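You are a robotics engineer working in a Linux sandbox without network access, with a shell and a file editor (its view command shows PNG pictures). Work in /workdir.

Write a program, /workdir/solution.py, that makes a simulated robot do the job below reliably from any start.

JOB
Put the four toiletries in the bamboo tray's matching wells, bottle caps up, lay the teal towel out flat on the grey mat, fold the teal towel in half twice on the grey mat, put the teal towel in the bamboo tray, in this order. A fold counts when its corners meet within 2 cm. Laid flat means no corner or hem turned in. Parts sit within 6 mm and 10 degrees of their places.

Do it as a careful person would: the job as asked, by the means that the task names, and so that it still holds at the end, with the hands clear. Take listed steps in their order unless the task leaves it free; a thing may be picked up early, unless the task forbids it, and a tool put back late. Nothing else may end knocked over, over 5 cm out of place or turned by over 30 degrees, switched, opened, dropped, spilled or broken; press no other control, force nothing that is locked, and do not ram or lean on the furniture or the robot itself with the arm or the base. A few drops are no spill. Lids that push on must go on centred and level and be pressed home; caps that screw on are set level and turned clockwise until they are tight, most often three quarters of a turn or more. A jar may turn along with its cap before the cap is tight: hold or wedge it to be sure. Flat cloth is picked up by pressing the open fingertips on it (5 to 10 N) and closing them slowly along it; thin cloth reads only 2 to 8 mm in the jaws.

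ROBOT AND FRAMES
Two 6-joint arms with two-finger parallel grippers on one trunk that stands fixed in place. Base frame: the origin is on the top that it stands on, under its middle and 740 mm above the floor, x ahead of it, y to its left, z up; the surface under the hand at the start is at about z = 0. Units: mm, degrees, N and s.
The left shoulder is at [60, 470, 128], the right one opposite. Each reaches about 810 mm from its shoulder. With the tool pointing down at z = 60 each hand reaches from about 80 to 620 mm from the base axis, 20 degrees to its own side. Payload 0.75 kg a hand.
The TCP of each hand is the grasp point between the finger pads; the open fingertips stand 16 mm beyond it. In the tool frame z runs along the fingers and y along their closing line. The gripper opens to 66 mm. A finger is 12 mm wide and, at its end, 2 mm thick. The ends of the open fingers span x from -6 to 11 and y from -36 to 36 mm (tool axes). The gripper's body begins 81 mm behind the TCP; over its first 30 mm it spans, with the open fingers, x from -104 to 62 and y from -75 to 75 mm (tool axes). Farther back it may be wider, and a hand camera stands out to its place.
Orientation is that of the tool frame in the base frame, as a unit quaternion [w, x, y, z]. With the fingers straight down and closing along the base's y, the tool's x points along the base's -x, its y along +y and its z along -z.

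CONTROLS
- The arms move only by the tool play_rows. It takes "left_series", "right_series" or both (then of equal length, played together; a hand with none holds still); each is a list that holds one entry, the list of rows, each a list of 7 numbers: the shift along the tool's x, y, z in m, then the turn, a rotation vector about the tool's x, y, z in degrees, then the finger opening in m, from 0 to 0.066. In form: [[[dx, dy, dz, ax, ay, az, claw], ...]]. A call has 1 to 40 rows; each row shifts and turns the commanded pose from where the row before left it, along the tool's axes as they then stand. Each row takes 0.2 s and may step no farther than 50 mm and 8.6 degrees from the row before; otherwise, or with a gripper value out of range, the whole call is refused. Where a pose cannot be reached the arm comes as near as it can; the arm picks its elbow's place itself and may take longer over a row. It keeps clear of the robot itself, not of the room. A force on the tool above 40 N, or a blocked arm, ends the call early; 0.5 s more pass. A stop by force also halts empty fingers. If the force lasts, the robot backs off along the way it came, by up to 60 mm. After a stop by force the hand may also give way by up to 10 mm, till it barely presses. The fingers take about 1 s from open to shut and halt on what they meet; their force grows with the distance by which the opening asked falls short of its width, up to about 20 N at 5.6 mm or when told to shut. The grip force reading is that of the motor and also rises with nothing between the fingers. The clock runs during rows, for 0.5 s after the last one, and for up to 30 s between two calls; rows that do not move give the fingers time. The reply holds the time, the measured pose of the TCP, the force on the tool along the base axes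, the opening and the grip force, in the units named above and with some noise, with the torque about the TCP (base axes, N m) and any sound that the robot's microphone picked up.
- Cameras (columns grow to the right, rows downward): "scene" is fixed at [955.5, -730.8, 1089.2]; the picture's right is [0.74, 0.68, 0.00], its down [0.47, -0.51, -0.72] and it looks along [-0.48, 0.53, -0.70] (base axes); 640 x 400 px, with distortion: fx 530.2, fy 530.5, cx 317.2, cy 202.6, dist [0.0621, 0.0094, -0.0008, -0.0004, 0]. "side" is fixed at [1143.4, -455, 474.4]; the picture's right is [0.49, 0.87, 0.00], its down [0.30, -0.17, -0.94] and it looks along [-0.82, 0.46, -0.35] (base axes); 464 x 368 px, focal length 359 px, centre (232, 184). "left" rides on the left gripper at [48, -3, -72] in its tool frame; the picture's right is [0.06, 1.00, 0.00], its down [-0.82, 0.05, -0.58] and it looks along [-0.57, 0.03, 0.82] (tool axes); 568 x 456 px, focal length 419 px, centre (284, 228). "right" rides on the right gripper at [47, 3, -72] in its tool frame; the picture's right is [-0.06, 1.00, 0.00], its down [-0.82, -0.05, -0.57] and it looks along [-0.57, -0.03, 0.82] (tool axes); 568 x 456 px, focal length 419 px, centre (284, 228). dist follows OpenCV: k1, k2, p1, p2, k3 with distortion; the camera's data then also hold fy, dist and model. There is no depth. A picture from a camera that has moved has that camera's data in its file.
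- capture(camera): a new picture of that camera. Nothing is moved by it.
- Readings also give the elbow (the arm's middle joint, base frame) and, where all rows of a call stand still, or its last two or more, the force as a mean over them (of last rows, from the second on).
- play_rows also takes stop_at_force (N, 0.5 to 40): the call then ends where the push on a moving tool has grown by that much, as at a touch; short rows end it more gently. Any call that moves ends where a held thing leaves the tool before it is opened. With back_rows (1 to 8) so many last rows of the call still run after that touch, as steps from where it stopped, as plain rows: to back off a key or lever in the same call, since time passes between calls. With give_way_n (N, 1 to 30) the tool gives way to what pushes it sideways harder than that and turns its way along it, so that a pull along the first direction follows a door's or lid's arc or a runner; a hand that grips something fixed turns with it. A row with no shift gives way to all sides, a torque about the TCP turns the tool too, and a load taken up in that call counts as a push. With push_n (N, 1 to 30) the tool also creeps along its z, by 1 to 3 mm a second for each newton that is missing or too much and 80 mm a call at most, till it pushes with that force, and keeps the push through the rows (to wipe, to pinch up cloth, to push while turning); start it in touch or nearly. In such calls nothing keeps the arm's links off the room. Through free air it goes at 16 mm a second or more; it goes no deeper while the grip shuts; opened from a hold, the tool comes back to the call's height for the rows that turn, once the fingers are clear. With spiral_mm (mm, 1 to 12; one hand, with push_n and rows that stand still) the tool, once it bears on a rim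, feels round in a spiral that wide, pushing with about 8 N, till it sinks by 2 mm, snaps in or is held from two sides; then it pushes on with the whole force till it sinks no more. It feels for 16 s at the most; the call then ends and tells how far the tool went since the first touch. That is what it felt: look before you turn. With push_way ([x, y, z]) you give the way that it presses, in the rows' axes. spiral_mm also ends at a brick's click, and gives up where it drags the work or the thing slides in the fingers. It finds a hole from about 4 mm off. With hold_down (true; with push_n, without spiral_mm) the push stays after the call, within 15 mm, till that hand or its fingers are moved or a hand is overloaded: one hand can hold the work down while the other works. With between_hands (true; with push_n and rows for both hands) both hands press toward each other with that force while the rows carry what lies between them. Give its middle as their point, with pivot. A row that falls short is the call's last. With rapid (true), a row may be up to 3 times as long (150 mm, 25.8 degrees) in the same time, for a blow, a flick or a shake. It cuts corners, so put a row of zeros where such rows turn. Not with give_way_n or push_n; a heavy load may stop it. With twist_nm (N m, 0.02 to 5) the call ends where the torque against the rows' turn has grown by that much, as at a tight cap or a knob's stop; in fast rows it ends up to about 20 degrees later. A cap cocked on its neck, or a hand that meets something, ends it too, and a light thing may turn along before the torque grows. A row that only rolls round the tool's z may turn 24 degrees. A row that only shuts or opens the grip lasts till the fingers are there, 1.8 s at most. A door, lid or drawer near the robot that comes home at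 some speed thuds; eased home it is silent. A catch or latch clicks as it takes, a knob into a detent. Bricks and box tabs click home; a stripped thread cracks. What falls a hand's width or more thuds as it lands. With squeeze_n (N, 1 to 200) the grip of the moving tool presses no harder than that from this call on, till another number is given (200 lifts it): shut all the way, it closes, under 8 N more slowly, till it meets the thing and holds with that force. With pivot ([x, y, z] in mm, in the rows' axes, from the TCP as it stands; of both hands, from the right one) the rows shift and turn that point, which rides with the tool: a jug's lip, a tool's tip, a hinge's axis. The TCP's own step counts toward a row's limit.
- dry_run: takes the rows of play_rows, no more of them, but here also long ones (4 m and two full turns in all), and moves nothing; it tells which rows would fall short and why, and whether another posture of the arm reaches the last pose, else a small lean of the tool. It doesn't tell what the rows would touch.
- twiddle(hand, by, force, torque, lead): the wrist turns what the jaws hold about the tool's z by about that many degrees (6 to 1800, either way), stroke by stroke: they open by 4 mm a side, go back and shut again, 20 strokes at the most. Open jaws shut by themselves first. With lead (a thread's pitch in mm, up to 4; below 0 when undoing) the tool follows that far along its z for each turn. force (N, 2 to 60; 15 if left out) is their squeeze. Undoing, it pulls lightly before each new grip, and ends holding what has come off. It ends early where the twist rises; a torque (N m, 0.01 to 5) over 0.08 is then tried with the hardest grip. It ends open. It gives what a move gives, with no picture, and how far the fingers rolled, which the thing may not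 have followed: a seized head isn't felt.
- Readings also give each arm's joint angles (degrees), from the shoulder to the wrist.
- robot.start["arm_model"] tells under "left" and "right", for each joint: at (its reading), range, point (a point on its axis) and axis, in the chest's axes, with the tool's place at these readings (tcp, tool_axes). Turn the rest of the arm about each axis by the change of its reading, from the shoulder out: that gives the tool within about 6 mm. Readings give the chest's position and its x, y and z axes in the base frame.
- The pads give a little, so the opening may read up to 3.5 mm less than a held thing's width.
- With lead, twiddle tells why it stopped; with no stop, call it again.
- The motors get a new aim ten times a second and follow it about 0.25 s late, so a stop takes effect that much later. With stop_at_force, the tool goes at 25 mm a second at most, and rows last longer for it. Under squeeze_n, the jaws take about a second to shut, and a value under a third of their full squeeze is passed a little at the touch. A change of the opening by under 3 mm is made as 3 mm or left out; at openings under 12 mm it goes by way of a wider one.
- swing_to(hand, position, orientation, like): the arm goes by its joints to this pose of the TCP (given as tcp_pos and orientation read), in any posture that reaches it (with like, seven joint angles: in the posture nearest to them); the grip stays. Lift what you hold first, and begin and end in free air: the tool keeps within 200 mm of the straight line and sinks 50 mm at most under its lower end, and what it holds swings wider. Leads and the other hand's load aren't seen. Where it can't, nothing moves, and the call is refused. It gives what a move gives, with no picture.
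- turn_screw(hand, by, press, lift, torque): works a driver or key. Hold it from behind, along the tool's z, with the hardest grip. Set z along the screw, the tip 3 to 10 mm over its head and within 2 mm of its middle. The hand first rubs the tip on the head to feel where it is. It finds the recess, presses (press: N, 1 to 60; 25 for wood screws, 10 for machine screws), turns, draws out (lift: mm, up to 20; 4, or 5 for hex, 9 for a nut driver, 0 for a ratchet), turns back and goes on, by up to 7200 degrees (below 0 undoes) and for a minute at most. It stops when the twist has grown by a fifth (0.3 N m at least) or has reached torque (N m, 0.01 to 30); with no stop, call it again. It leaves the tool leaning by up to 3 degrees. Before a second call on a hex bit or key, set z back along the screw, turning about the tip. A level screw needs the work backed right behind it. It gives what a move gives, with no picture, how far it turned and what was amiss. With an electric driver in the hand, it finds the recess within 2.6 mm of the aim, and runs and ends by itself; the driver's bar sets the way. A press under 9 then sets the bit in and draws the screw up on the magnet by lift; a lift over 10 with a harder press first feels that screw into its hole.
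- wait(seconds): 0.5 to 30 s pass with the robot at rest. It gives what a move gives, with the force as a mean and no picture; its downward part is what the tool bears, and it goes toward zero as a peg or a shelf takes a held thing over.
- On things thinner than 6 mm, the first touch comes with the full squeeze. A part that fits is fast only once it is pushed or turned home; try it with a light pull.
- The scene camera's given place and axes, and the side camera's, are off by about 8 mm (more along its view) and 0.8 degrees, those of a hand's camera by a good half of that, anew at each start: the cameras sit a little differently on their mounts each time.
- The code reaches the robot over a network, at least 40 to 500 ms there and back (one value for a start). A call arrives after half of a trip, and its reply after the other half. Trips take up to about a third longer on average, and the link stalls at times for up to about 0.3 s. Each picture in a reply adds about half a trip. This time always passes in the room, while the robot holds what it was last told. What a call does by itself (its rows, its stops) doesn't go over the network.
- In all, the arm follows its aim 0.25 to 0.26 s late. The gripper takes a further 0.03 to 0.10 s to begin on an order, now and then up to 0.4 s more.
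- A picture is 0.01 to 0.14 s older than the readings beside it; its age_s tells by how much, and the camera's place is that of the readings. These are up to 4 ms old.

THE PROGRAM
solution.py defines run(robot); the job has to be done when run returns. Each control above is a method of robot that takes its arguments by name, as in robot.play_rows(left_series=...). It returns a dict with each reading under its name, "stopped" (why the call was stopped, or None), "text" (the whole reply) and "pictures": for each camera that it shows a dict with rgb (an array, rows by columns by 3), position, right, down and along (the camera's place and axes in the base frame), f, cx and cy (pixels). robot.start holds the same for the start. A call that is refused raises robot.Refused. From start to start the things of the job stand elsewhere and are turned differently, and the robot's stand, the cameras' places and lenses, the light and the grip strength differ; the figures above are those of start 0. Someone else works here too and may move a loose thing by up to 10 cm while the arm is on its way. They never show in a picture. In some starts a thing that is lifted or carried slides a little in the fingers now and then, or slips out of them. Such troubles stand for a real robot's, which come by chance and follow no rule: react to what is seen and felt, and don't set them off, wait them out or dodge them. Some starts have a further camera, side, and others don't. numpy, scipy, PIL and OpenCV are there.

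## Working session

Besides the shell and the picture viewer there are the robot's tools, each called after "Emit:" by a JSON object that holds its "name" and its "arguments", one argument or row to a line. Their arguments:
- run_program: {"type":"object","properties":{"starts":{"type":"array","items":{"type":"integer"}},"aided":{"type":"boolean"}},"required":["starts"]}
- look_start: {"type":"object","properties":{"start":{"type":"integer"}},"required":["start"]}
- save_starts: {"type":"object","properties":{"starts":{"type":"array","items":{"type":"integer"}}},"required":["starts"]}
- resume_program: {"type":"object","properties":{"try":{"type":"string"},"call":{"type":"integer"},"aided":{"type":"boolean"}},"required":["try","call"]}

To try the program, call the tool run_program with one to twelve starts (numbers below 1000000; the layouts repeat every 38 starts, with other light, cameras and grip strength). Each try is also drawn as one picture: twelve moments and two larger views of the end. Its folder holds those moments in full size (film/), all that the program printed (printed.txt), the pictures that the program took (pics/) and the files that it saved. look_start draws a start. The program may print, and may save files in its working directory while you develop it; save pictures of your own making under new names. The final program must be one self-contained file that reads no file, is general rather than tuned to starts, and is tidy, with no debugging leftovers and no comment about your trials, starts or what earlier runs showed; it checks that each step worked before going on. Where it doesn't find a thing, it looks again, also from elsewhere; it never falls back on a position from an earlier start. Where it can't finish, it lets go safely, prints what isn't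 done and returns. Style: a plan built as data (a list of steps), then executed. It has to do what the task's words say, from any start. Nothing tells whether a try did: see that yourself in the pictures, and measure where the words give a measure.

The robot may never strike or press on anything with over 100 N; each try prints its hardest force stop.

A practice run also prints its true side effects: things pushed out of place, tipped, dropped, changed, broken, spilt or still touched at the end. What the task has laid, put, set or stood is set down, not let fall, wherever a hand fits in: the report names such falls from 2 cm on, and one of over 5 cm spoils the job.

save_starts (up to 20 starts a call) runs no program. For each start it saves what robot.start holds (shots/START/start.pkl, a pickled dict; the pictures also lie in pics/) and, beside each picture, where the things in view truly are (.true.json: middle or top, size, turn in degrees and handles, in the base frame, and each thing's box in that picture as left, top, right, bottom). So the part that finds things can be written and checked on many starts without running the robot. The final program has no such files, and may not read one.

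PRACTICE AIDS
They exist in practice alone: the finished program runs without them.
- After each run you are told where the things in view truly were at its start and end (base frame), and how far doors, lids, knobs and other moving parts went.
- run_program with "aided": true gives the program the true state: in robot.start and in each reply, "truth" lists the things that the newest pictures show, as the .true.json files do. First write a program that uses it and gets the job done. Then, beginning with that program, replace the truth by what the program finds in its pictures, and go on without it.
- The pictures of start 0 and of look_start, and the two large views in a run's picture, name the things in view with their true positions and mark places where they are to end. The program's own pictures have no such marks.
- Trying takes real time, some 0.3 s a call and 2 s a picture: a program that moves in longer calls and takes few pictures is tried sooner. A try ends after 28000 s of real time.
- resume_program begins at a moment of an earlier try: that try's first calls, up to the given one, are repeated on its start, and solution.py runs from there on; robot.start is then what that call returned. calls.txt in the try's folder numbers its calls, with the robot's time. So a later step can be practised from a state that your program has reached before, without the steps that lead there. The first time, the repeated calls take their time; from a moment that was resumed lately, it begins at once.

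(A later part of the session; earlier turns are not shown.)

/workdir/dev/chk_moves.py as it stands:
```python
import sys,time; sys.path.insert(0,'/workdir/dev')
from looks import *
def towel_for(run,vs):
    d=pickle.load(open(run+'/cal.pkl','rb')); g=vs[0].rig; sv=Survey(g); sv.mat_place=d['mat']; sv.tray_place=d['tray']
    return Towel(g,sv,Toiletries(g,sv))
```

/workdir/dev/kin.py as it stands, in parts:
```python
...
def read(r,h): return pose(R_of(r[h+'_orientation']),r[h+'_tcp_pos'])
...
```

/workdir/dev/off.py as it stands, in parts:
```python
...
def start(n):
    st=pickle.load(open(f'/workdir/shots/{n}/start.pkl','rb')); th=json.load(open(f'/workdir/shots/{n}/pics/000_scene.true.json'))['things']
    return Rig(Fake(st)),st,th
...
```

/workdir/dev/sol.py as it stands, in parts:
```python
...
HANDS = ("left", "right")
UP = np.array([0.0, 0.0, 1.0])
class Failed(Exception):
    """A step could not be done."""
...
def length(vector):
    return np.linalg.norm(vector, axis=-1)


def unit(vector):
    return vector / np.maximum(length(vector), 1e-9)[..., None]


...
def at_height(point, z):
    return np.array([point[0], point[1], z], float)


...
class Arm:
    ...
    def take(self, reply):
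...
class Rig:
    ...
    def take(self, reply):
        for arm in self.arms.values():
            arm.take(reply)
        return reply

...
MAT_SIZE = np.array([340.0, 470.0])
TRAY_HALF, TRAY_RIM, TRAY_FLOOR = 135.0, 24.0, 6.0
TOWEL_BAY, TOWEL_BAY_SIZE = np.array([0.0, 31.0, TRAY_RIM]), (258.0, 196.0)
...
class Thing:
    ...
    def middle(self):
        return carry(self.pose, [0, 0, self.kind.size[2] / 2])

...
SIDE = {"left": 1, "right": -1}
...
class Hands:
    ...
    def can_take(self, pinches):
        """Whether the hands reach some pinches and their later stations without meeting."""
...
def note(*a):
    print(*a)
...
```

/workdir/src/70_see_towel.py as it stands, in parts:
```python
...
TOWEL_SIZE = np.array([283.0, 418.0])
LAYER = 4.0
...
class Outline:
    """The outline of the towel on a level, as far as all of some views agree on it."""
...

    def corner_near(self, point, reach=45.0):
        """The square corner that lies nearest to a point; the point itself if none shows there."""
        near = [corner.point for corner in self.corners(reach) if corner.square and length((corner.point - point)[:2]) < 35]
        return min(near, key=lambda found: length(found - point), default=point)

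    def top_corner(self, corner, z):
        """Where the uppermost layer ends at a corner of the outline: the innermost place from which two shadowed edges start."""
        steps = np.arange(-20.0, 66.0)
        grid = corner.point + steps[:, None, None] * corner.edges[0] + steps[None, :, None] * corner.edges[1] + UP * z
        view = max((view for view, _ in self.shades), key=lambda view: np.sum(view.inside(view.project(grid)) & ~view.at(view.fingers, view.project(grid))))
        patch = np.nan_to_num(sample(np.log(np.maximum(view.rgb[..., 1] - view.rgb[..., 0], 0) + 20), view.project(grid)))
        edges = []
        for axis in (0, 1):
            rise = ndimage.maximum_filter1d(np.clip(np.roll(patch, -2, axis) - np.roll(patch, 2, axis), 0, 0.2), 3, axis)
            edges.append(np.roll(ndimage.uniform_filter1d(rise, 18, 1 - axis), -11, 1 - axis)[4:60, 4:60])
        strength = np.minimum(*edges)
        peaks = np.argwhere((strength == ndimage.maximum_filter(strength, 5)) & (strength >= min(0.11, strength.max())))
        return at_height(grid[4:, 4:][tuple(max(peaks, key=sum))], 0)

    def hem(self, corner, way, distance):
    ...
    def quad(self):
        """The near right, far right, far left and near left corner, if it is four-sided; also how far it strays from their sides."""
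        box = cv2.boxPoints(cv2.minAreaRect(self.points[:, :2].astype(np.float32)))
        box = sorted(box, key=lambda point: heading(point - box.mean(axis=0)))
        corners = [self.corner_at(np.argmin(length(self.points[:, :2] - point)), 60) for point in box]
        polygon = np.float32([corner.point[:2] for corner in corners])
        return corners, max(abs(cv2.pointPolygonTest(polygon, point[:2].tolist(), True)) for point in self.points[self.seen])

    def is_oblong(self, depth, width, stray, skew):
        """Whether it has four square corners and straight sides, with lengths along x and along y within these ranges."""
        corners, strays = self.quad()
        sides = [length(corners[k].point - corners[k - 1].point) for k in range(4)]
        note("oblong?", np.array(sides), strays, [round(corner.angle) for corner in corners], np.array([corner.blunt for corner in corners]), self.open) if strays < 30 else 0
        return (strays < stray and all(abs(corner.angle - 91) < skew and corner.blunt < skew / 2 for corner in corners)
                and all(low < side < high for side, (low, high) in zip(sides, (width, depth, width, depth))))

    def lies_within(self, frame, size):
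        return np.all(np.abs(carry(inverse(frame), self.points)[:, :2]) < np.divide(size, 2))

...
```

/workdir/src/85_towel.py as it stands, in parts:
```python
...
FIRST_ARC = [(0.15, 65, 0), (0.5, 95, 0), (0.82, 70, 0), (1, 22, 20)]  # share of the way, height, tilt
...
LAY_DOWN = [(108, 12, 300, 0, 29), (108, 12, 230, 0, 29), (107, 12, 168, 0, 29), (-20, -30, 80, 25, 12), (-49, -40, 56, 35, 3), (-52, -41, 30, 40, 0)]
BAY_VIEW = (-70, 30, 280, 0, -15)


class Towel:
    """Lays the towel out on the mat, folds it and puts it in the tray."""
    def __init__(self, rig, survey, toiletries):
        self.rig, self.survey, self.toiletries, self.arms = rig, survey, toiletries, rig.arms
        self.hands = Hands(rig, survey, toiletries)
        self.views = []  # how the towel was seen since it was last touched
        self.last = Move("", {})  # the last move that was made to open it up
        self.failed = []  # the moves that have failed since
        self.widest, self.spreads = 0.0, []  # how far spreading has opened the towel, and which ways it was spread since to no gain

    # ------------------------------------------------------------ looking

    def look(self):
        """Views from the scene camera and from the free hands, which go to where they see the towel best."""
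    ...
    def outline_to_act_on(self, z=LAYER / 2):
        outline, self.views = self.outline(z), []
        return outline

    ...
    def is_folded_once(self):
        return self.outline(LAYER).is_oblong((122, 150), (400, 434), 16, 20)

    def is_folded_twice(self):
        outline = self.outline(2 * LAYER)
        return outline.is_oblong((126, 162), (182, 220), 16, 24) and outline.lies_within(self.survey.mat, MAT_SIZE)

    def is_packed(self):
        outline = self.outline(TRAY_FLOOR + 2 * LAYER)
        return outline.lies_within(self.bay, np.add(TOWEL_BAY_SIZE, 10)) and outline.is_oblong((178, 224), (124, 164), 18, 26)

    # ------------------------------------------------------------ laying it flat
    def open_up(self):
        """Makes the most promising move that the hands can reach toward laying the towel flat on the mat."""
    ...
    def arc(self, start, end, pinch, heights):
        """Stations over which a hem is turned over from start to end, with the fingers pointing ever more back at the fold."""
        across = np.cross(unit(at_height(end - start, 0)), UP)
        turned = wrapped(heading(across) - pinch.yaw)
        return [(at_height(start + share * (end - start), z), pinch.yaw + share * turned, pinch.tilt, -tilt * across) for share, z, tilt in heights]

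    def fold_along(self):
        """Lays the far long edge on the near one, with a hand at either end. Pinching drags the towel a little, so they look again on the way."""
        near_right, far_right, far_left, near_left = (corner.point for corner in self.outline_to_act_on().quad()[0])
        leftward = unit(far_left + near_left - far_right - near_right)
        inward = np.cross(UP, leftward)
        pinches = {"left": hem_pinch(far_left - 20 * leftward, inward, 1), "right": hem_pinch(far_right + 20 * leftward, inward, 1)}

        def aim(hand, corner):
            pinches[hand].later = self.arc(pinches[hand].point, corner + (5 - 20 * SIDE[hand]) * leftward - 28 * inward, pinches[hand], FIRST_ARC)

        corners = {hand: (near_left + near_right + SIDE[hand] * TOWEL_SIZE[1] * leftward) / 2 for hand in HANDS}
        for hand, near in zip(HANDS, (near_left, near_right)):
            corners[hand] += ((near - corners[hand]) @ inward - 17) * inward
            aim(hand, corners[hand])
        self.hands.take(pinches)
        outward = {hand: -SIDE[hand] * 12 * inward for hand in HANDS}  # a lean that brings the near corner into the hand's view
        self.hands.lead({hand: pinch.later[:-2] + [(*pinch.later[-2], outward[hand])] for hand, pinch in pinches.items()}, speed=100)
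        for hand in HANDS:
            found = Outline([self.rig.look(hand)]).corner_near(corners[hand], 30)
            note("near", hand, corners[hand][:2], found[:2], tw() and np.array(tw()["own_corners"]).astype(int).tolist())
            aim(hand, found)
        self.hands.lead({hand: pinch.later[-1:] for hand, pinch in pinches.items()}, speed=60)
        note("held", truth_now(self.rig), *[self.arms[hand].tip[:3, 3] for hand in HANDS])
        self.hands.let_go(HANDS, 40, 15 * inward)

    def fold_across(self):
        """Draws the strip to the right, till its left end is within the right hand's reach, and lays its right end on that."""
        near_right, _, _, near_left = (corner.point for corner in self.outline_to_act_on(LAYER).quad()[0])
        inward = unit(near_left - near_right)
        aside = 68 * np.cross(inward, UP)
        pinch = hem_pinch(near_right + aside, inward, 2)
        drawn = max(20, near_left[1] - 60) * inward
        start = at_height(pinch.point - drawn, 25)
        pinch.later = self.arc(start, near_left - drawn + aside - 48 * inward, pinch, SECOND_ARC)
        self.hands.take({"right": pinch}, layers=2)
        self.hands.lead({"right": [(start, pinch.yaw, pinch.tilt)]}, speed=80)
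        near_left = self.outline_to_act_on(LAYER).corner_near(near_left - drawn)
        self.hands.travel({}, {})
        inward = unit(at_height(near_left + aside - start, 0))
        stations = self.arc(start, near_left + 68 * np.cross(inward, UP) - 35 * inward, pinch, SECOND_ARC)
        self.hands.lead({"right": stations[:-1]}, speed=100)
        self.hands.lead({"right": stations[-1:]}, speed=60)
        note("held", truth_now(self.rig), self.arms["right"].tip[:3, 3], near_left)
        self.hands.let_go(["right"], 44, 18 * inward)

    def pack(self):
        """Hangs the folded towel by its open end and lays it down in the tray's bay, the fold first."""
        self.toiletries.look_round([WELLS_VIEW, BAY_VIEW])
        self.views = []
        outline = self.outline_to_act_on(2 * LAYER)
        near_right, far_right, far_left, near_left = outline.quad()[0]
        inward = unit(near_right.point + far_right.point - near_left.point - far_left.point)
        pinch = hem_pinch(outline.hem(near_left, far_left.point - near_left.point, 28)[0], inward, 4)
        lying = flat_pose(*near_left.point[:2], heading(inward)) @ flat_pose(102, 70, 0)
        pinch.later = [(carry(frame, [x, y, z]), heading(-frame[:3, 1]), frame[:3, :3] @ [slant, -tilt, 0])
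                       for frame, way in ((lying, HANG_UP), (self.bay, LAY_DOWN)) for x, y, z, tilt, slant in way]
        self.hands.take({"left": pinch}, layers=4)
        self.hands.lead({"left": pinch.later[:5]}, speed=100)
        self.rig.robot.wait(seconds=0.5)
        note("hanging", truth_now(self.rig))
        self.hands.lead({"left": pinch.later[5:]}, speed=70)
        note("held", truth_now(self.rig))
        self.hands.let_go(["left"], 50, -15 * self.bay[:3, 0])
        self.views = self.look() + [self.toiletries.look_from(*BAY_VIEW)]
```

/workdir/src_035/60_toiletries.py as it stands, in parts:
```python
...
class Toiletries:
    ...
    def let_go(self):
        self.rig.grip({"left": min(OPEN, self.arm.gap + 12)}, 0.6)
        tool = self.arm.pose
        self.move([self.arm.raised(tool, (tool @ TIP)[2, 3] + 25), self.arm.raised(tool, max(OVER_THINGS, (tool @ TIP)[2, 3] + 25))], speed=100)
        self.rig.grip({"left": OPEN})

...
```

```bash
cd /workdir && cp -r src src_038 && python3 - <<'E'
p='src/70_see_towel.py'; s=open(p).read()
s=s.replace('''    def corner_near(self, point, reach=45.0):
        """The square corner that lies nearest to a point; the point itself if none shows there."""
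        near = [corner.point for corner in self.corners(reach) if corner.square and length((corner.point - point)[:2]) < 35]
        return min(near, key=lambda found: length(found - point), default=point)

    def top_corner(self, corner, z):
        """Where the uppermost layer ends at a corner of the outline: the innermost place from which two shadowed edges start."""
''','''    def corner_near(self, point):
        """The square corner that lies nearest to a point; the point itself if none shows there."""
        near = [corner.point for corner in self.corners(30) if corner.square and length((corner.point - point)[:2]) < 35]
        return min(near, key=lambda found: length(found - point), default=point)

    def farthest(self, way):
        return self.points[np.argmax(self.points @ way)]

    def setback(self, corner, z):
        """How far short of a corner the uppermost layer ends: at the innermost place from which two shadowed edges start."""
''')
s=s.replace('''        return at_height(grid[4:, 4:][tuple(max(peaks, key=sum))], 0)
''','''        return length((grid[4:, 4:][tuple(max(peaks, key=sum))] - corner.point)[:2])
''')
open(p,'w').write(s)

p='src/85_towel.py'; s=open(p).read()
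s=s.replace('''BAY_VIEW = (-70, 30, 280, 0, -15)
''','''BAY_VIEW = (-70, 30, 280, 0, -15)
SHORT_OF_CORNER = {"left": 30, "right": 33}  # where a hand lets go in the first fold, for the hem to come down on the lower one
MOST_SETBACK = 17.0
''')
s=s.replace('''        self.widest, self.spreads = 0.0, []  # how far spreading has opened the towel, and which ways it was spread since to no gain
''','''        self.widest, self.spreads = 0.0, []  # how far spreading has opened the towel, and which ways it was spread since to no gain
        self.overshoot = 0.0  # how far the last fold has laid the upper corners beyond the lower ones
''')
s=s.replace('''        return self.outline(LAYER).is_oblong((122, 150), (400, 434), 16, 20)

    def is_folded_twice(self):
        outline = self.outline(2 * LAYER)
        return outline.is_oblong((126, 162), (182, 220), 16, 24) and outline.lies_within(self.survey.mat, MAT_SIZE)

    def is_packed(self):
        outline = self.outline(TRAY_FLOOR + 2 * LAYER)
        return outline.lies_within(self.bay, np.add(TOWEL_BAY_SIZE, 10)) and outline.is_oblong((178, 224), (124, 164), 18, 26)
''','''        return self.outline(LAYER).is_oblong((122, 150), (400, 434), 16, 20) and self.overshoot < 11

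    def is_folded_twice(self):
        outline = self.outline(2 * LAYER)
        note("setback", outline.setback(outline.quad()[0][3], 25)) if outline.open < 0.33 else 0
        return (outline.lies_within(self.survey.mat, MAT_SIZE) and outline.is_oblong((126, 162), (182, 220), 18, 28)
                and self.overshoot < 17 and outline.setback(outline.quad()[0][3], 25) < MOST_SETBACK)

    def is_packed(self):
        outline = self.outline(TRAY_FLOOR + 2 * LAYER)
        note("setback in tray", outline.setback(outline.quad()[0][0], 30), outline.lies_within(self.bay, np.add(TOWEL_BAY_SIZE, 10))) if outline.middle[1] > self.survey.mat_place[1] + 250 else 0
        return (outline.lies_within(self.bay, np.add(TOWEL_BAY_SIZE, 10)) and outline.is_oblong((168, 228), (120, 168), 20, 32)
                and outline.setback(outline.quad()[0][0], 30) < MOST_SETBACK)
''')
s=s.replace('''corner + (5 - 20 * SIDE[hand]) * leftward - 28 * inward, pinches[hand], FIRST_ARC)''','''corner + (5 - 20 * SIDE[hand]) * leftward - SHORT_OF_CORNER[hand] * inward, pinches[hand], FIRST_ARC)''')
s=s.replace('''        def aim(hand, corner):
            pinches[hand].later = self.arc(pinches[hand].point, corner + (5 - 20 * SIDE[hand]) * leftward - SHORT_OF_CORNER[hand] * inward, pinches[hand], FIRST_ARC)

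        corners = {hand: (near_left + near_right + SIDE[hand] * TOWEL_SIZE[1] * leftward) / 2 for hand in HANDS}
        for hand, near in zip(HANDS, (near_left, near_right)):
            corners[hand] += ((near - corners[hand]) @ inward - 17) * inward
            aim(hand, corners[hand])
''','''        corners = {}

        def aim(hand, corner):
            corners[hand], end = corner, corner + (5 - 20 * SIDE[hand]) * leftward - SHORT_OF_CORNER[hand] * inward
            pinches[hand].later = self.arc(pinches[hand].point, end, pinches[hand], FIRST_ARC)

        for hand, near in zip(HANDS, (near_left, near_right)):
            corner = (near_left + near_right + SIDE[hand] * TOWEL_SIZE[1] * leftward) / 2
            aim(hand, corner + ((near - corner) @ inward - 17) * inward)
''')
s=s.replace('''            found = Outline([self.rig.look(hand)]).corner_near(corners[hand], 30)
''','''            found = Outline([self.rig.look(hand)]).corner_near(corners[hand])
''')
s=s.replace('''        self.hands.let_go(HANDS, 40, 15 * inward)
''','''        self.hands.let_go(HANDS, 40, 15 * inward)
        near_right, _, _, near_left = self.outline(LAYER).quad()[0]
        self.overshoot = max((near.point - corners[hand]) @ inward for hand, near in zip(HANDS, (near_left, near_right)))
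        note("overshoot", *[(near.point - corners[hand]) @ inward for hand, near in zip(HANDS, (near_left, near_right))])
''')
s=s.replace('''        near_left = self.outline_to_act_on(LAYER).corner_near(near_left - drawn)
''','''        near_left = self.outline_to_act_on(LAYER).farthest(inward - unit(aside))
''')
s=s.replace('''np.cross(inward, UP) - 35 * inward, pinch''','''np.cross(inward, UP) - 32 * inward, pinch''')
s=s.replace('''        self.hands.let_go(["right"], 44, 18 * inward)
''','''        self.hands.let_go(["right"], 44, 18 * inward)
        self.overshoot = length(self.outline(2 * LAYER).quad()[0][3].point - near_left)
        note("overshoot", self.overshoot)
''')
s=s.replace('''        self.hands.take({"left": pinch}, layers=4)
''','''        if not self.hands.can_take({"left": pinch}):
            self.open_up()
            raise Failed("the folded towel lay out of reach")
        self.hands.take({"left": pinch}, layers=4)
''')
open(p,'w').write(s)
E
python3 dev/build.py dev/exp_full.py; cat dev/fake.py; cat src/60_toiletries.py
```

```text
"""A kinematic stand-in: executes rows exactly, so that programs can be dry-tested offline."""
import sys; sys.path.insert(0,'/workdir/dev')
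from chk_moves import *
import sol
class Kin:
    class Refused(Exception): pass
    def __init__(s,g): s.g=g; s.gap={h:66. for h in HANDS}; s.cloth=4.; s.room=1e9
    def reply(s):
        r={'stopped':None}
        for h,a in s.g.arms.items():
            T=a.links(a.next)[2]; q=Rotation.from_matrix(T[:3,:3]).as_quat()
            r.update({h+'_orientation':np.roll(q,1),h+'_tcp_pos':T[:3,3],h+'_finger_gap':max(s.cloth,a.opening),h+'_wrist_force':[0,0,12],h+'_joint angles':np.insert(np.degrees(a.next),2,0)})
        return r
    def play_rows(s,**k): return s.reply()
    def wait(s,**k): return s.reply()
def kinematic(g,T):
    k=Kin(g); g.robot=k
    for a in g.arms.values():
        a.next=a.joints.copy()
        def commands(path,push=0.0,a=a):
            a.next=np.array(path[-1])
            for j in path:
                P=carry(a.true_pose(np.array(j)),hand_points(a.opening)); r=min(t.distance(P).min() for t in T.toiletries.things)
                k.room=min(k.room,r)
            return list(path)
        a.commands=commands
    return k
def shape(T,corners):
    o=Outline.__new__(Outline); c=np.array([at_height(p,0) for p in corners]); o.points=np.concatenate([np.linspace(a,b,int(length(b-a)/2),endpoint=False) for a,b in zip(c,np.roll(c,-1,0))])
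    o.seen=np.ones(len(o.points),bool); o.open=cv2.contourArea(o.points[:,:2].astype(np.float32))/283/418; o.middle=c.mean(0); o.shades=[]; return o
def rect(x0,x1,y0,y1): return [(x0,y0),(x1,y0),(x1,y1),(x0,y1)]
def seated(T):
    return [Thing(k,T.survey.tray@pose(np.eye(3),at_height(w,k.floor))) for k in KINDS for w in k.wells]
if __name__=='__main__':
  sol.note=lambda *a: print('     ',*a) if a[0] in('MOVE','pinch') else 0
  sol.tw=lambda:None
  for run in sys.argv[1:]:
    i,vs,o,t=looks(run)[0]; T=towel_for(run,vs); k=kinematic(T.rig,T); x,y=T.survey.mat_place[:2]; T.toiletries.things=seated(T); T.rig.arms['left'].wall=T.survey.tray_place[1]+285; print(run,x,y)
    RealOutline=sol.Outline
    def go(name,f,*shapes):
        t0=time.time(); k.room=1e9; shapes=list(shapes)
        T.outline=lambda z=0: shapes.pop(0) if len(shapes)>1 else shapes[0]
        try: f(); print('  ok',name,round(time.time()-t0,1),'room',round(k.room))
        except Failed as e: print('  FAILED',name,e); T.hands.holds.clear()
        T.hands.travel({},{})
    T.rig.look=lambda cam: None
    go('draw',T.open_up,o)
    go('diag',T.open_up,shape(T,[(400,-440),(440,-200),(290,60),(250,-150)]))
    go('spread',T.open_up,shape(T,[(410,-465),(430,-46),(165,-24),(160,-150)]))
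    go('spread2',T.open_up,shape(T,rect(200,480,y-208,y+208)))
    class O:
        def __init__(s,*a,**k): pass
        def corner_near(s,p,r=0): return p
    sol.Outline=O
    go('fold1',T.fold_along,shape(T,rect(x-150,x+133,y-209,y+209)))
    k.cloth=7
    go('fold2',T.fold_across,shape(T,rect(x-135,x+5,y-209,y+209)),shape(T,rect(x-135,x+5,-358,60)))
    k.cloth=12; T.toiletries.look_round=lambda *a:0; T.look=lambda:[]
    go('pack',T.pack,shape(T,rect(x-135,x+10,-145,60)))
    k.cloth=4
    for h in HANDS: go('strip '+h,lambda:T.hands.strip(h),o)
    T.last=Move('',{}); go('fetch',T.open_up,shape(T,rect(x-100,x+50,y+330,y+480)))
    sol.Outline=RealOutline


# ---------------------------------------------------------------- putting the toiletries in

# Where the left hand looks for toiletries from: x and y from the tray's middle, height of the fingertips, yaw and lean.
WELLS_VIEW = (-100, -100, 200, 0, -10)
SEARCH_VIEWS = [[WELLS_VIEW, (70, -130, 220, 0, 10), (70, -10, 220, 0, 10), (70, 70, 220, 35, 8), (20, 100, 220, 85, 5)],
                [(-60, 100, 220, 100, 0), (120, 130, 200, 140, -10), (0, 120, 230, -90, -10), (130, -40, 200, -80, -5),
                 (0, -120, 230, -90, 0), (-60, -230, 220, 0, -5)]]
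SPARE_SPOTS = [(0, 140), (0, 60), (-70, 140), (70, 170)]  # from the mat's middle
OVER_THINGS = 108.0
GOOD_MATCH, SURE_MATCH = 0.55, 0.77


@dataclass(eq=False)
class Transfer:
    """A way to move a thing: the tool's pose in the thing's frame, and the thing's goal in the tray's frame."""
    thing: Thing
    grasp: np.ndarray
    opening: float
    cost: float
    goal: np.ndarray = None
    well: np.ndarray = None


class Toiletries:
    """Finds the toiletries and moves them into their wells with the left hand."""

    def __init__(self, rig, survey):
        self.rig, self.survey, self.arm = rig, survey, rig.arms["left"]
        self.things, self.stale = [], True

    def well_of(self, thing):
        local = inverse(self.survey.tray) @ thing.pose
        turned = 0 if thing.kind.round else abs(wrapped(heading(local[:, 0]), 180))
        if thing.upright and turned < 8 and abs(local[2, 3] - thing.kind.floor) < 4:
            return next((well for well in thing.kind.wells if length(local[:2, 3] - well[:2]) < 5), None)
        return None

    def loose(self):
        return [thing for thing in self.things if self.well_of(thing) is None]

    def others(self, thing):
        return [other for other in self.things if other is not thing]

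    def missing(self, kind):
        return len(kind.wells) - sum(thing.kind is kind for thing in self.things)

    # ------------------------------------------------------------ moving among them

    def travel(self, goal, heights=(OVER_THINGS,), load=None, opening=None, speed=200.0):
        """Takes the hand to a pose by the first way that is clear: straight or round by the towel's bay, low or high."""
        arm, tray = self.arm, self.survey.tray
        points = hand_points(max(arm.opening, opening or 0, arm.gap))
        if load:
            points = np.r_[points, carry(inverse(arm.pose) @ load.pose, load.outline())]
        ways = []
        for height, route in itertools.product(heights, ([], [0], [1], [0, 1])):
            try:
                ends = [arm.raised(tool, max(height, (tool @ TIP)[2, 3])) for tool in (arm.pose, goal)]
                bay = at_height(carry(tray, [30, 25, 0]), min((tool @ TIP)[2, 3] for tool in ends))
                way = ends[:1] + [arm.leant(bay, ends[k][:3, :3]) for k in route] + ends[1:]
                room = min(clearance(carry(arm.true_pose(joints), points), self.others(load), tray) for joints in arm.track(way)[12:])
            except Failed:
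                continue
            ways.append((room, way))
            if room >= 8:
                break
        if not ways:
            raise Failed("there is no way for the left hand")
        self.move(max(ways, key=lambda pair: pair[0])[1] + [goal], speed=speed, openings=opening and {"left": opening})

    def move(self, way, **options):
        stopped = self.rig.move({"left": way}, rest=1, **options)
        if stopped:
            raise Failed(stopped)

    def look_from(self, x, y, z, yaw, lean):
        self.travel(self.arm.leant(self.survey.tray[:3, 3] + [x, y, z], pointing(yaw, lean)), opening=OPEN)
        return self.rig.look("left")

    # ------------------------------------------------------------ finding them

    def look_round(self, places, views=()):
        """Adds the views from some places to others, and measures the tray anew."""
        views = [*views, *(self.look_from(*place) for place in places)]
        if not self.follow_tray(views, 20 * len(views)):
            self.survey.find_tray(self.rig.look("scene"))
            self.follow_tray(views, 0)
        return views

    def find(self):
        """Looks about until all four are found, in their wells or elsewhere."""
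        views = []
        for places in SEARCH_VIEWS:
            views = self.look_round(places, views)
            self.things = []
            for kind, well in ((kind, well) for kind in KINDS for well in kind.wells):
                thing, score = self.seated(kind, well, views)
                if score > GOOD_MATCH and self.well_of(thing) is well:
                    self.things.append(thing)
            for fallen, kind in itertools.product((False, True)[:1 + (len(views) > len(places))], KINDS):
                self.things += self.recognise(kind, views, fallen) if self.missing(kind) else []
            if not any(self.missing(kind) for kind in KINDS):
                self.stale = False
                return
        raise Failed("not found: " + ", ".join(kind.name for kind in KINDS if self.missing(kind)))

    def recognise(self, kind, views, fallen):
        """The things of a kind that are still missing, as far as the views show them."""
        sightings = [(place, view) for view in views for place in badges(kind, view, fallen, self.things)
                     if TABLE_AREA[0][0] < place[0] < TABLE_AREA[1][0] and abs(place[1]) < TABLE_AREA[1][1]]
        if kind is CARTON and not fallen:
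            sightings += [(place, None) for place in white_posts(views, self.things)]
        apart, found = 45 if fallen else 12, []
        while sightings:
            near = max(([pair for pair in sightings if length(pair[0] - place) < apart] for place, _ in sightings), key=len)
            sightings = [pair for pair in sightings if all(pair is not other for other in near)]
            place = np.mean([place for place, _ in near], axis=0)
            on_tray = np.abs(carry(inverse(self.survey.tray), place)[:2]).max() < TRAY_HALF
            shown = sorted({view for _, view in near}, key=lambda view: length(view.pose[:3, 3] - place))[:3] if fallen else views
            for level in (TRAY_FLOOR, TRAY_RIM) if on_tray else (0,):
                frames = resting_poses(kind, place + UP * level, fallen)
                found.append(locate(kind, frames, 34 if fallen else 16, shown, self.things, 5.0 if fallen else 3.0))
        result = []
        for thing, score in sorted(found, key=lambda pair: -pair[1]):
            note("  cand", kind.name, fallen, thing.middle, round(thing.pose[2, 2], 2), score)
            needed = SURE_MATCH if fallen or thing.pose[2, 3] > 3 else GOOD_MATCH + 0.1
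            if score > needed and all(other.distance(thing.middle) > 5 for other in self.things + result):
                result.append(thing)
        return result[:self.missing(kind)]

    def seated(self, kind, well, views):
        """The thing that stands in a well, and how well the views bear that out."""
        frame = shifted(self.survey.tray @ flat_pose(*well[:2], 0), UP * kind.floor)
        frame, score = refine(kind, frame, np.eye(3), [2, 2, 2, 2, 2, 0.01 if kind.round else 2], views, self.things)
        colour, height = kind.badge
        ring = carry(frame, rings((min(kind.size[:2]) / 2 - 1, height)))
        coloured = max(np.mean(view.at(view.paint[colour], view.project(ring)) & view.inside(view.project(ring))) for view in views)
        return Thing(kind, frame), score * (coloured > 0.15 or kind is CARTON)

    def follow_tray(self, views, enough):
        """Measures the tray anew, and with it what stands in it, if the views show enough of its edges."""
        tray, agreeing = sight_tray(self.survey.tray, views, self.things, [6, 6, 0.5, 1], [22, 14, 7, 3, 2])
        note("follow", tray[:2, 3] - self.survey.tray[:2, 3], agreeing)
        if agreeing >= enough:
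            seated, before = [thing for thing in self.things if self.well_of(thing) is not None], self.survey.tray
            self.survey.tray_place = np.r_[tray[:2, 3], heading(tray[:, 0])]
            for thing in seated:
                thing.pose = self.survey.tray @ inverse(before) @ thing.pose
        return agreeing >= enough

    # ------------------------------------------------------------ choosing what to do

    def grasps(self, thing, leans):
        """The grasps with a level closing line that the hand can take on a thing without touching anything else."""
        kind, axes = thing.kind, thing.pose[:3, :3]
        if thing.upright:
            point, yaws = carry(thing.pose, UP * kind.grip_height), heading(axes[:, 0]) + np.array(kind.grip_yaws)
        else:
            longest = axes[:, np.argmax(length(axes[:2].T) * kind.size)]
            point, yaws = thing.middle + 8 * axes[:, 2] * (kind is not SOAP), heading(longest) + np.array([0, 180])
            point[2] = max(point[2] - 8, carry(thing.pose, thing.outline())[:, 2].min() + 5)
        for yaw, lean in itertools.product(yaws, leans):
            wanted = pose(pointing(yaw, lean), point + UP * abs(lean) / 12 * (not thing.upright)) @ inverse(TIP)
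            try:
                tool = self.arm.leant((wanted @ TIP)[:3, 3], wanted[:3, :3], most=8)
            except Failed:
                continue
            opening = min(OPEN, thing.width(wanted) + 2 * FINGER_ROOM)
            room = clearance(carry(tool, hand_points(opening)), self.others(thing), self.survey.tray)
            if room > 1:
                cost = (-3 * min(room, 18) + 0.5 * abs(lean) + 2 * length(turn_of(tool[:3, :3].T @ wanted[:3, :3]))
                        + 0.05 * abs(np.degrees(self.arm.solve(tool)[5] - self.arm.joints[5])) + 0.8 * (thing.width(wanted) - min(kind.size[:2])))
                yield Transfer(thing, inverse(thing.pose) @ wanted, opening, cost), room

    def with_goals(self, transfer, goals, well=None):
        """The transfer with each of these goals at which the hand can set the thing down."""
        arm, tray, thing = self.arm, self.survey.tray, transfer.thing
        roll = arm.solve(self.grasp_pose(transfer))[5]
        for goal in goals:
            tool = tray @ goal @ transfer.grasp
            joints = [arm.solve(shifted(tool, UP * z)) for z in (0, 35)]
            if all(values is not None for values in joints):
                points = carry(tool, hand_points(transfer.opening))
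                room = min([other.distance(points).min() for other in self.others(thing)] + [14])
                if well is None:
                    room = min(room, clearance(np.r_[points, carry(tray @ goal, thing.outline()) + UP * 5], self.others(thing), tray))
                cost = (-3 * room + 0.05 * abs(np.degrees(joints[0][5] - roll)) + 0.5 * max(0, np.degrees(max(abs(roll), abs(joints[0][5]))) - 150)
                        + 0.1 * length(thing.middle - carry(tray, goal[:3, 3])))
                if room > 3:
                    yield Transfer(thing, transfer.grasp, transfer.opening, transfer.cost + cost, goal, well)

    def spare_goals(self, thing, rotation):
        """Poses, in the tray's frame, in which a thing may rest on a spare spot of the mat, tipped as by this rotation."""
        tipped = Thing(thing.kind, pose(rotation, np.zeros(3))).resting()
        return [inverse(self.survey.tray) @ self.survey.mat @ flat_pose(x, y, yaw) @ shifted(tipped.pose, -at_height(tipped.middle, 0))
                for x, y in SPARE_SPOTS for yaw in range(0, 360, 30)]

    def into_well(self, thing):
        taken = [self.well_of(other) for other in self.things]
        well = next(well for well in thing.kind.wells if all(well is not other for other in taken))
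        for transfer, room in self.grasps(thing, (0, -8, 8, 16, 24)) if thing.upright else []:
            yaws = np.arange(0, 360, 90) - heading(-transfer.grasp[:, 0]) if thing.kind.round else (0, 180)
            if room > 3 or thing.kind is SOAP:
                yield from self.with_goals(transfer, [shifted(flat_pose(*well[:2], yaw), UP * thing.kind.floor) for yaw in yaws], well)

    def stood_up(self, thing):
        for transfer, _ in self.grasps(thing, (0, -12, 12, -24, 24, -34, 34, -42, 42, -50, 50)):
            if abs(transfer.grasp[2, 1]) < 0.2:
                yield from self.with_goals(transfer, self.spare_goals(thing, np.eye(3)))

    def moved_aside(self, thing):
        for transfer, _ in self.grasps(thing, (0, -12, 12, -24, 24)):
            for option in self.with_goals(transfer, self.spare_goals(thing, thing.pose[:3, :3])):
                placed = Thing(thing.kind, self.survey.tray @ option.goal)
                option.cost += 60 * abs(unit(at_height(placed.middle - self.arm.shoulder, 0)) @ placed.pose[:3, 2])
                yield option

    def choose(self):
        """The best next transfer: into a well, else upright onto the mat, else just to where there is room."""
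        for ways in (self.into_well, self.stood_up, self.moved_aside):
            best = min((transfer for thing in self.loose() for transfer in ways(thing)), key=lambda transfer: transfer.cost, default=None)
            if best:
                note("choose", ways.__name__, best.thing.kind.name, (self.grasp_pose(best) @ TIP)[:3, 3], self.grasp_pose(best)[:3, 2], round(best.cost))
                return best
        raise Failed("the hand finds no hold on the " + self.loose()[0].kind.name)

    # ------------------------------------------------------------ taking and setting down

    def grasp_pose(self, transfer):
        wanted = transfer.thing.pose @ transfer.grasp
        return self.arm.leant((wanted @ TIP)[:3, 3], wanted[:3, :3], most=12)

    def pick(self, transfer):
        """Looks at a thing from close by, takes it and checks the grip; gives its pose in the tool frame."""
        arm, thing = self.arm, transfer.thing
        above = arm.raised(self.grasp_pose(transfer), OVER_THINGS + max(0, thing.pose[2, 3] - 10))
        back = arm.raised(shifted(above, 25 * unit(at_height(above[:3, 0], 0))), (above @ TIP)[2, 3])
        self.travel(back if clearance(carry(back, hand_points(OPEN)), self.others(thing), self.survey.tray) > 12 else above, opening=OPEN)
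        view = self.rig.look("left")
        if view.inside(view.project(thing.middle), 10):
            turns = range(-12, 13, 4) if thing.upright and not thing.kind.round else [0]
            seen, score = locate(thing.kind, [thing.pose @ flat_pose(0, 0, yaw) for yaw in turns], 9, [view], self.others(thing), width=4.0)
            note("close", thing.kind.name, seen.middle - thing.middle, score)
            if score < GOOD_MATCH:
                raise Failed(f"the {thing.kind.name} is no longer where it was seen")
            thing.pose = seen.pose if thing.upright else shifted(thing.pose, at_height(seen.middle - thing.middle, 0))
        tool, top = self.grasp_pose(transfer), carry(thing.pose, thing.outline())[:, 2].max()
        self.move([above, arm.raised(tool, top + 18)], speed=120, openings={"left": transfer.opening})
        self.move(arm.raised(tool, (tool @ TIP)[2, 3] + 8), speed=55)
        self.move(tool, speed=30)
        note("at", arm.pose[:3, 3] - tool[:3, 3])
        self.rig.grip({"left": 0}, 0.6)
        note("grip", arm.gap, thing.width(tool))
        if not min(thing.kind.size) - 4.5 < arm.gap < thing.width(thing.pose @ transfer.grasp) + (1.5 if thing.upright else 6):
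            raise Failed(f"the fingers did not close on the {thing.kind.name}")
        held = inverse(arm.pose) @ thing.pose
        held = pose(turn(np.degrees(np.cross(held[:3, :3] @ transfer.grasp[:3, 1], [0, 1, 0]))), np.zeros(3)) @ held
        held[1, 3] -= Thing(thing.kind, held).middle[1]
        thing.pose = arm.pose @ held
        return held

    def measure_hold(self, thing, held, view):
        """The thing's pose in the tool frame as the hand's camera shows it, even if it has slid or turned in the fingers."""
        tool, kind = self.arm.pose, thing.kind
        if self.arm.gap < min(kind.size) - 6:
            raise Failed(f"the {kind.name} has slipped out of the fingers")
        spread = [3, 1, 3, 0.7, 4, 0.7]
        frame, score = refine(kind, tool @ held, tool[:3, :3], spread, [view], reaches=(10, 5, 3, 2))
        for angles, enough, lead in (([0], 0.88, 0.03), (range(-36, 37, 4), 0.72, 0.15)):
            if score < enough:
                tipped = [tool @ nudge([0, 0, 0, 0, angle, 0]) @ held for angle in angles]
                guesses = search(kind, tipped, tool[:3, :3].T[[0, 2]], 22, [view], 6.0)[:3]
                other = max((refine(kind, guess, tool[:3, :3], spread, [view], reaches=(10, 5, 3, 2)) for guess in guesses), key=lambda pair: pair[1])
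                frame, score = other if other[1] > score + lead else (frame, score)
        note("hold", (inverse(tool) @ frame)[:3, 3] - held[:3, 3], turn_of((inverse(tool) @ frame @ inverse(held))[:3, :3]), score)
        thing.pose = frame if score > 0.45 else tool @ held
        return inverse(tool) @ thing.pose

    def carry_to(self, transfer, held, height):
        """Carries the held thing, as low as the way allows, until it hangs over its goal with its lowest point at a height."""
        thing = transfer.thing
        thing.pose = self.arm.pose @ held
        tool = Thing(thing.kind, self.survey.tray @ transfer.goal).resting(height).pose @ inverse(held)
        hanging = max(self.arm.tip[2, 3] - carry(thing.pose, thing.outline())[:, 2].min(), (tool @ TIP)[2, 3] - height)
        self.travel(tool, [hanging + TRAY_RIM + 14, hanging + OVER_THINGS - 10], load=thing, speed=130)

    def let_go(self):
        self.rig.grip({"left": min(OPEN, self.arm.gap + 12)}, 0.6)
        tool = self.arm.pose
        self.move([self.arm.raised(tool, (tool @ TIP)[2, 3] + 25), self.arm.raised(tool, max(OVER_THINGS, (tool @ TIP)[2, 3] + 25))], speed=100)
        self.rig.grip({"left": OPEN})

    def set_aside(self, transfer, held):
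        """Sets the held thing down on the mat."""
        thing = transfer.thing
        self.carry_to(transfer, held, 20)
        held = self.measure_hold(thing, held, self.rig.look("left"))
        for height in (6, 0.5):
            self.move(Thing(thing.kind, self.survey.tray @ transfer.goal).resting(height).pose @ inverse(held), speed=30)
        thing.pose = self.survey.tray @ transfer.goal
        self.let_go()
        self.stale = not thing.upright

    def line_up(self, transfer, held, offset):
        """Comes down in steps to just over the well, by what the camera shows of the thing and the tray."""
        tray = self.survey.tray
        for height, look in ((12, True), (7, True), (4.5, False), (2.5, False)):
            if look:
                view = self.rig.look("left")
                held = self.measure_hold(transfer.thing, held, view)
                tray, agreeing = sight_tray(tray, [view], self.things, [1.5, 1.5, 0.7, 0.4], [12, 6, 3, 2])
                note("tray", carry(tray, transfer.well) - carry(self.survey.tray, transfer.well), agreeing)
            seat = shifted(tray @ transfer.goal, [*offset, 0]) @ inverse(held)
            self.move(shifted(seat, UP * (TRAY_RIM + height - transfer.thing.kind.floor)), speed=25)
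        note("lined", (self.arm.pose @ held)[:3, 3] - (seat @ held)[:3, 3] - UP * (TRAY_RIM + height - transfer.thing.kind.floor))
        return held, seat

    def set_in(self, transfer, held):
        """Lowers the held thing into its well, feeling whether it enters, and checks that it stands there."""
        arm, thing, kind = self.arm, transfer.thing, transfer.thing.kind
        self.carry_to(transfer, held, TRAY_RIM + 20)
        for offset in [(0, 0), (0, 0), (1.5, 0.7), (-1.5, -0.7)]:
            held, seat = self.line_up(transfer, held, offset)
            lowest = max(0.5, TRAY_RIM + 1.5 - (seat @ TIP)[2, 3])
            entered = shifted(seat, UP * max(lowest, TRAY_RIM - 8 - kind.floor))
            self.rig.move({"left": entered}, speed=20, rest=1)
            foot = (entered @ held)[:3, 3]
            held = self.measure_hold(thing, held, self.rig.look("left"))
            short = (arm.pose @ held)[:3, 3] - foot
            note("entered", short)
            if short[2] < 3.5 and length(short[:2]) < 3.5:
                break
            self.move(shifted(seat, UP * (TRAY_RIM + 18 - kind.floor)), speed=40)
        else:
            spare = Transfer(thing, inverse(held), transfer.opening, 0)
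            thing.pose = arm.pose @ held
            for option in sorted(self.with_goals(spare, self.spare_goals(thing, np.eye(3))), key=lambda option: option.cost)[:1]:
                self.set_aside(option, held)
            raise Failed(f"the {kind.name} does not go into its well")
        self.rig.move({"left": shifted(seat, UP * lowest)}, speed=30, rest=1)
        thing.pose = self.survey.tray @ transfer.goal
        self.let_go()
        view = self.rig.look("left")
        self.follow_tray([view], 30)
        self.things.remove(thing)
        seen, score = self.seated(kind, transfer.well, [view])
        self.things.append(seen)
        note("seated", seen.pose[:3, 3] - thing.pose[:3, 3], turn_of(seen.pose[:3, :3]), score)
        if score < GOOD_MATCH or self.well_of(seen) is None:
            raise Failed(f"the {kind.name} is not seen in its well")

    # ------------------------------------------------------------ steps of the plan

    def move_one(self):
        """Puts a thing in its well, or else sets it down where it can be gripped better."""
        transfer = self.choose()
        (self.set_aside if transfer.well is None else self.set_in)(transfer, self.pick(transfer))

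    def are_in(self):
        if self.stale:
            self.find()
            note("found", *[f"{thing.kind.name} {thing.middle.round()} {thing.pose[2, 2]:.1f} {self.well_of(thing) is not None}" for thing in self.things])
        return not self.loose()

    def are_still_in(self):
        self.stale = True
        return self.are_in()

    def release(self):
        self.stale = True
        if self.arm.opening < OPEN:
            self.let_go()
```

```bash
cd /workdir && sed -i 's/T.look=lambda:\[\]/T.look=lambda:[]; T.toiletries.look_from=lambda *a:0/' dev/fake.py && timeout 550 python3 dev/fake.py runs/029_start24 runs/029_start28 2>&1 | grep -v pinch | tail -40
```

```text
runs/029_start24 436.1730632310462 -80.86739616465657
      MOVE draw
  ok draw 1.4 room 153
      MOVE diagonal
  ok diag 1.6 room 50
      MOVE spread 1 [27, 38]
  ok spread 1.4 room 31
      MOVE spread -1 [27, 27]
  ok spread2 0.7 room 18
  ok fold1 0.3 room 10
  ok fold2 0.3 room 92
  ok pack 0.5 room 13
  ok strip left 0.1 room 146
  ok strip right 0.1 room 233
      MOVE fetch
  ok fetch 2.0 room 15
runs/029_start28 384.7981037809015 20.928830039504486
      MOVE draw
  ok draw 1.3 room 143
      MOVE diagonal
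  ok diag 1.7 room 60
      MOVE spread 1 [27, 38]
  ok spread 1.4 room 59
      MOVE spread -1 [27, 27]
  ok spread2 0.7 room 17
  ok fold1 0.3 room 9
  ok fold2 0.3 room 165
  ok pack 0.6 room 10
  ok strip left 0.1 room 144
  ok strip right 0.1 room 162
      MOVE fetch
  ok fetch 1.9 room 15
```

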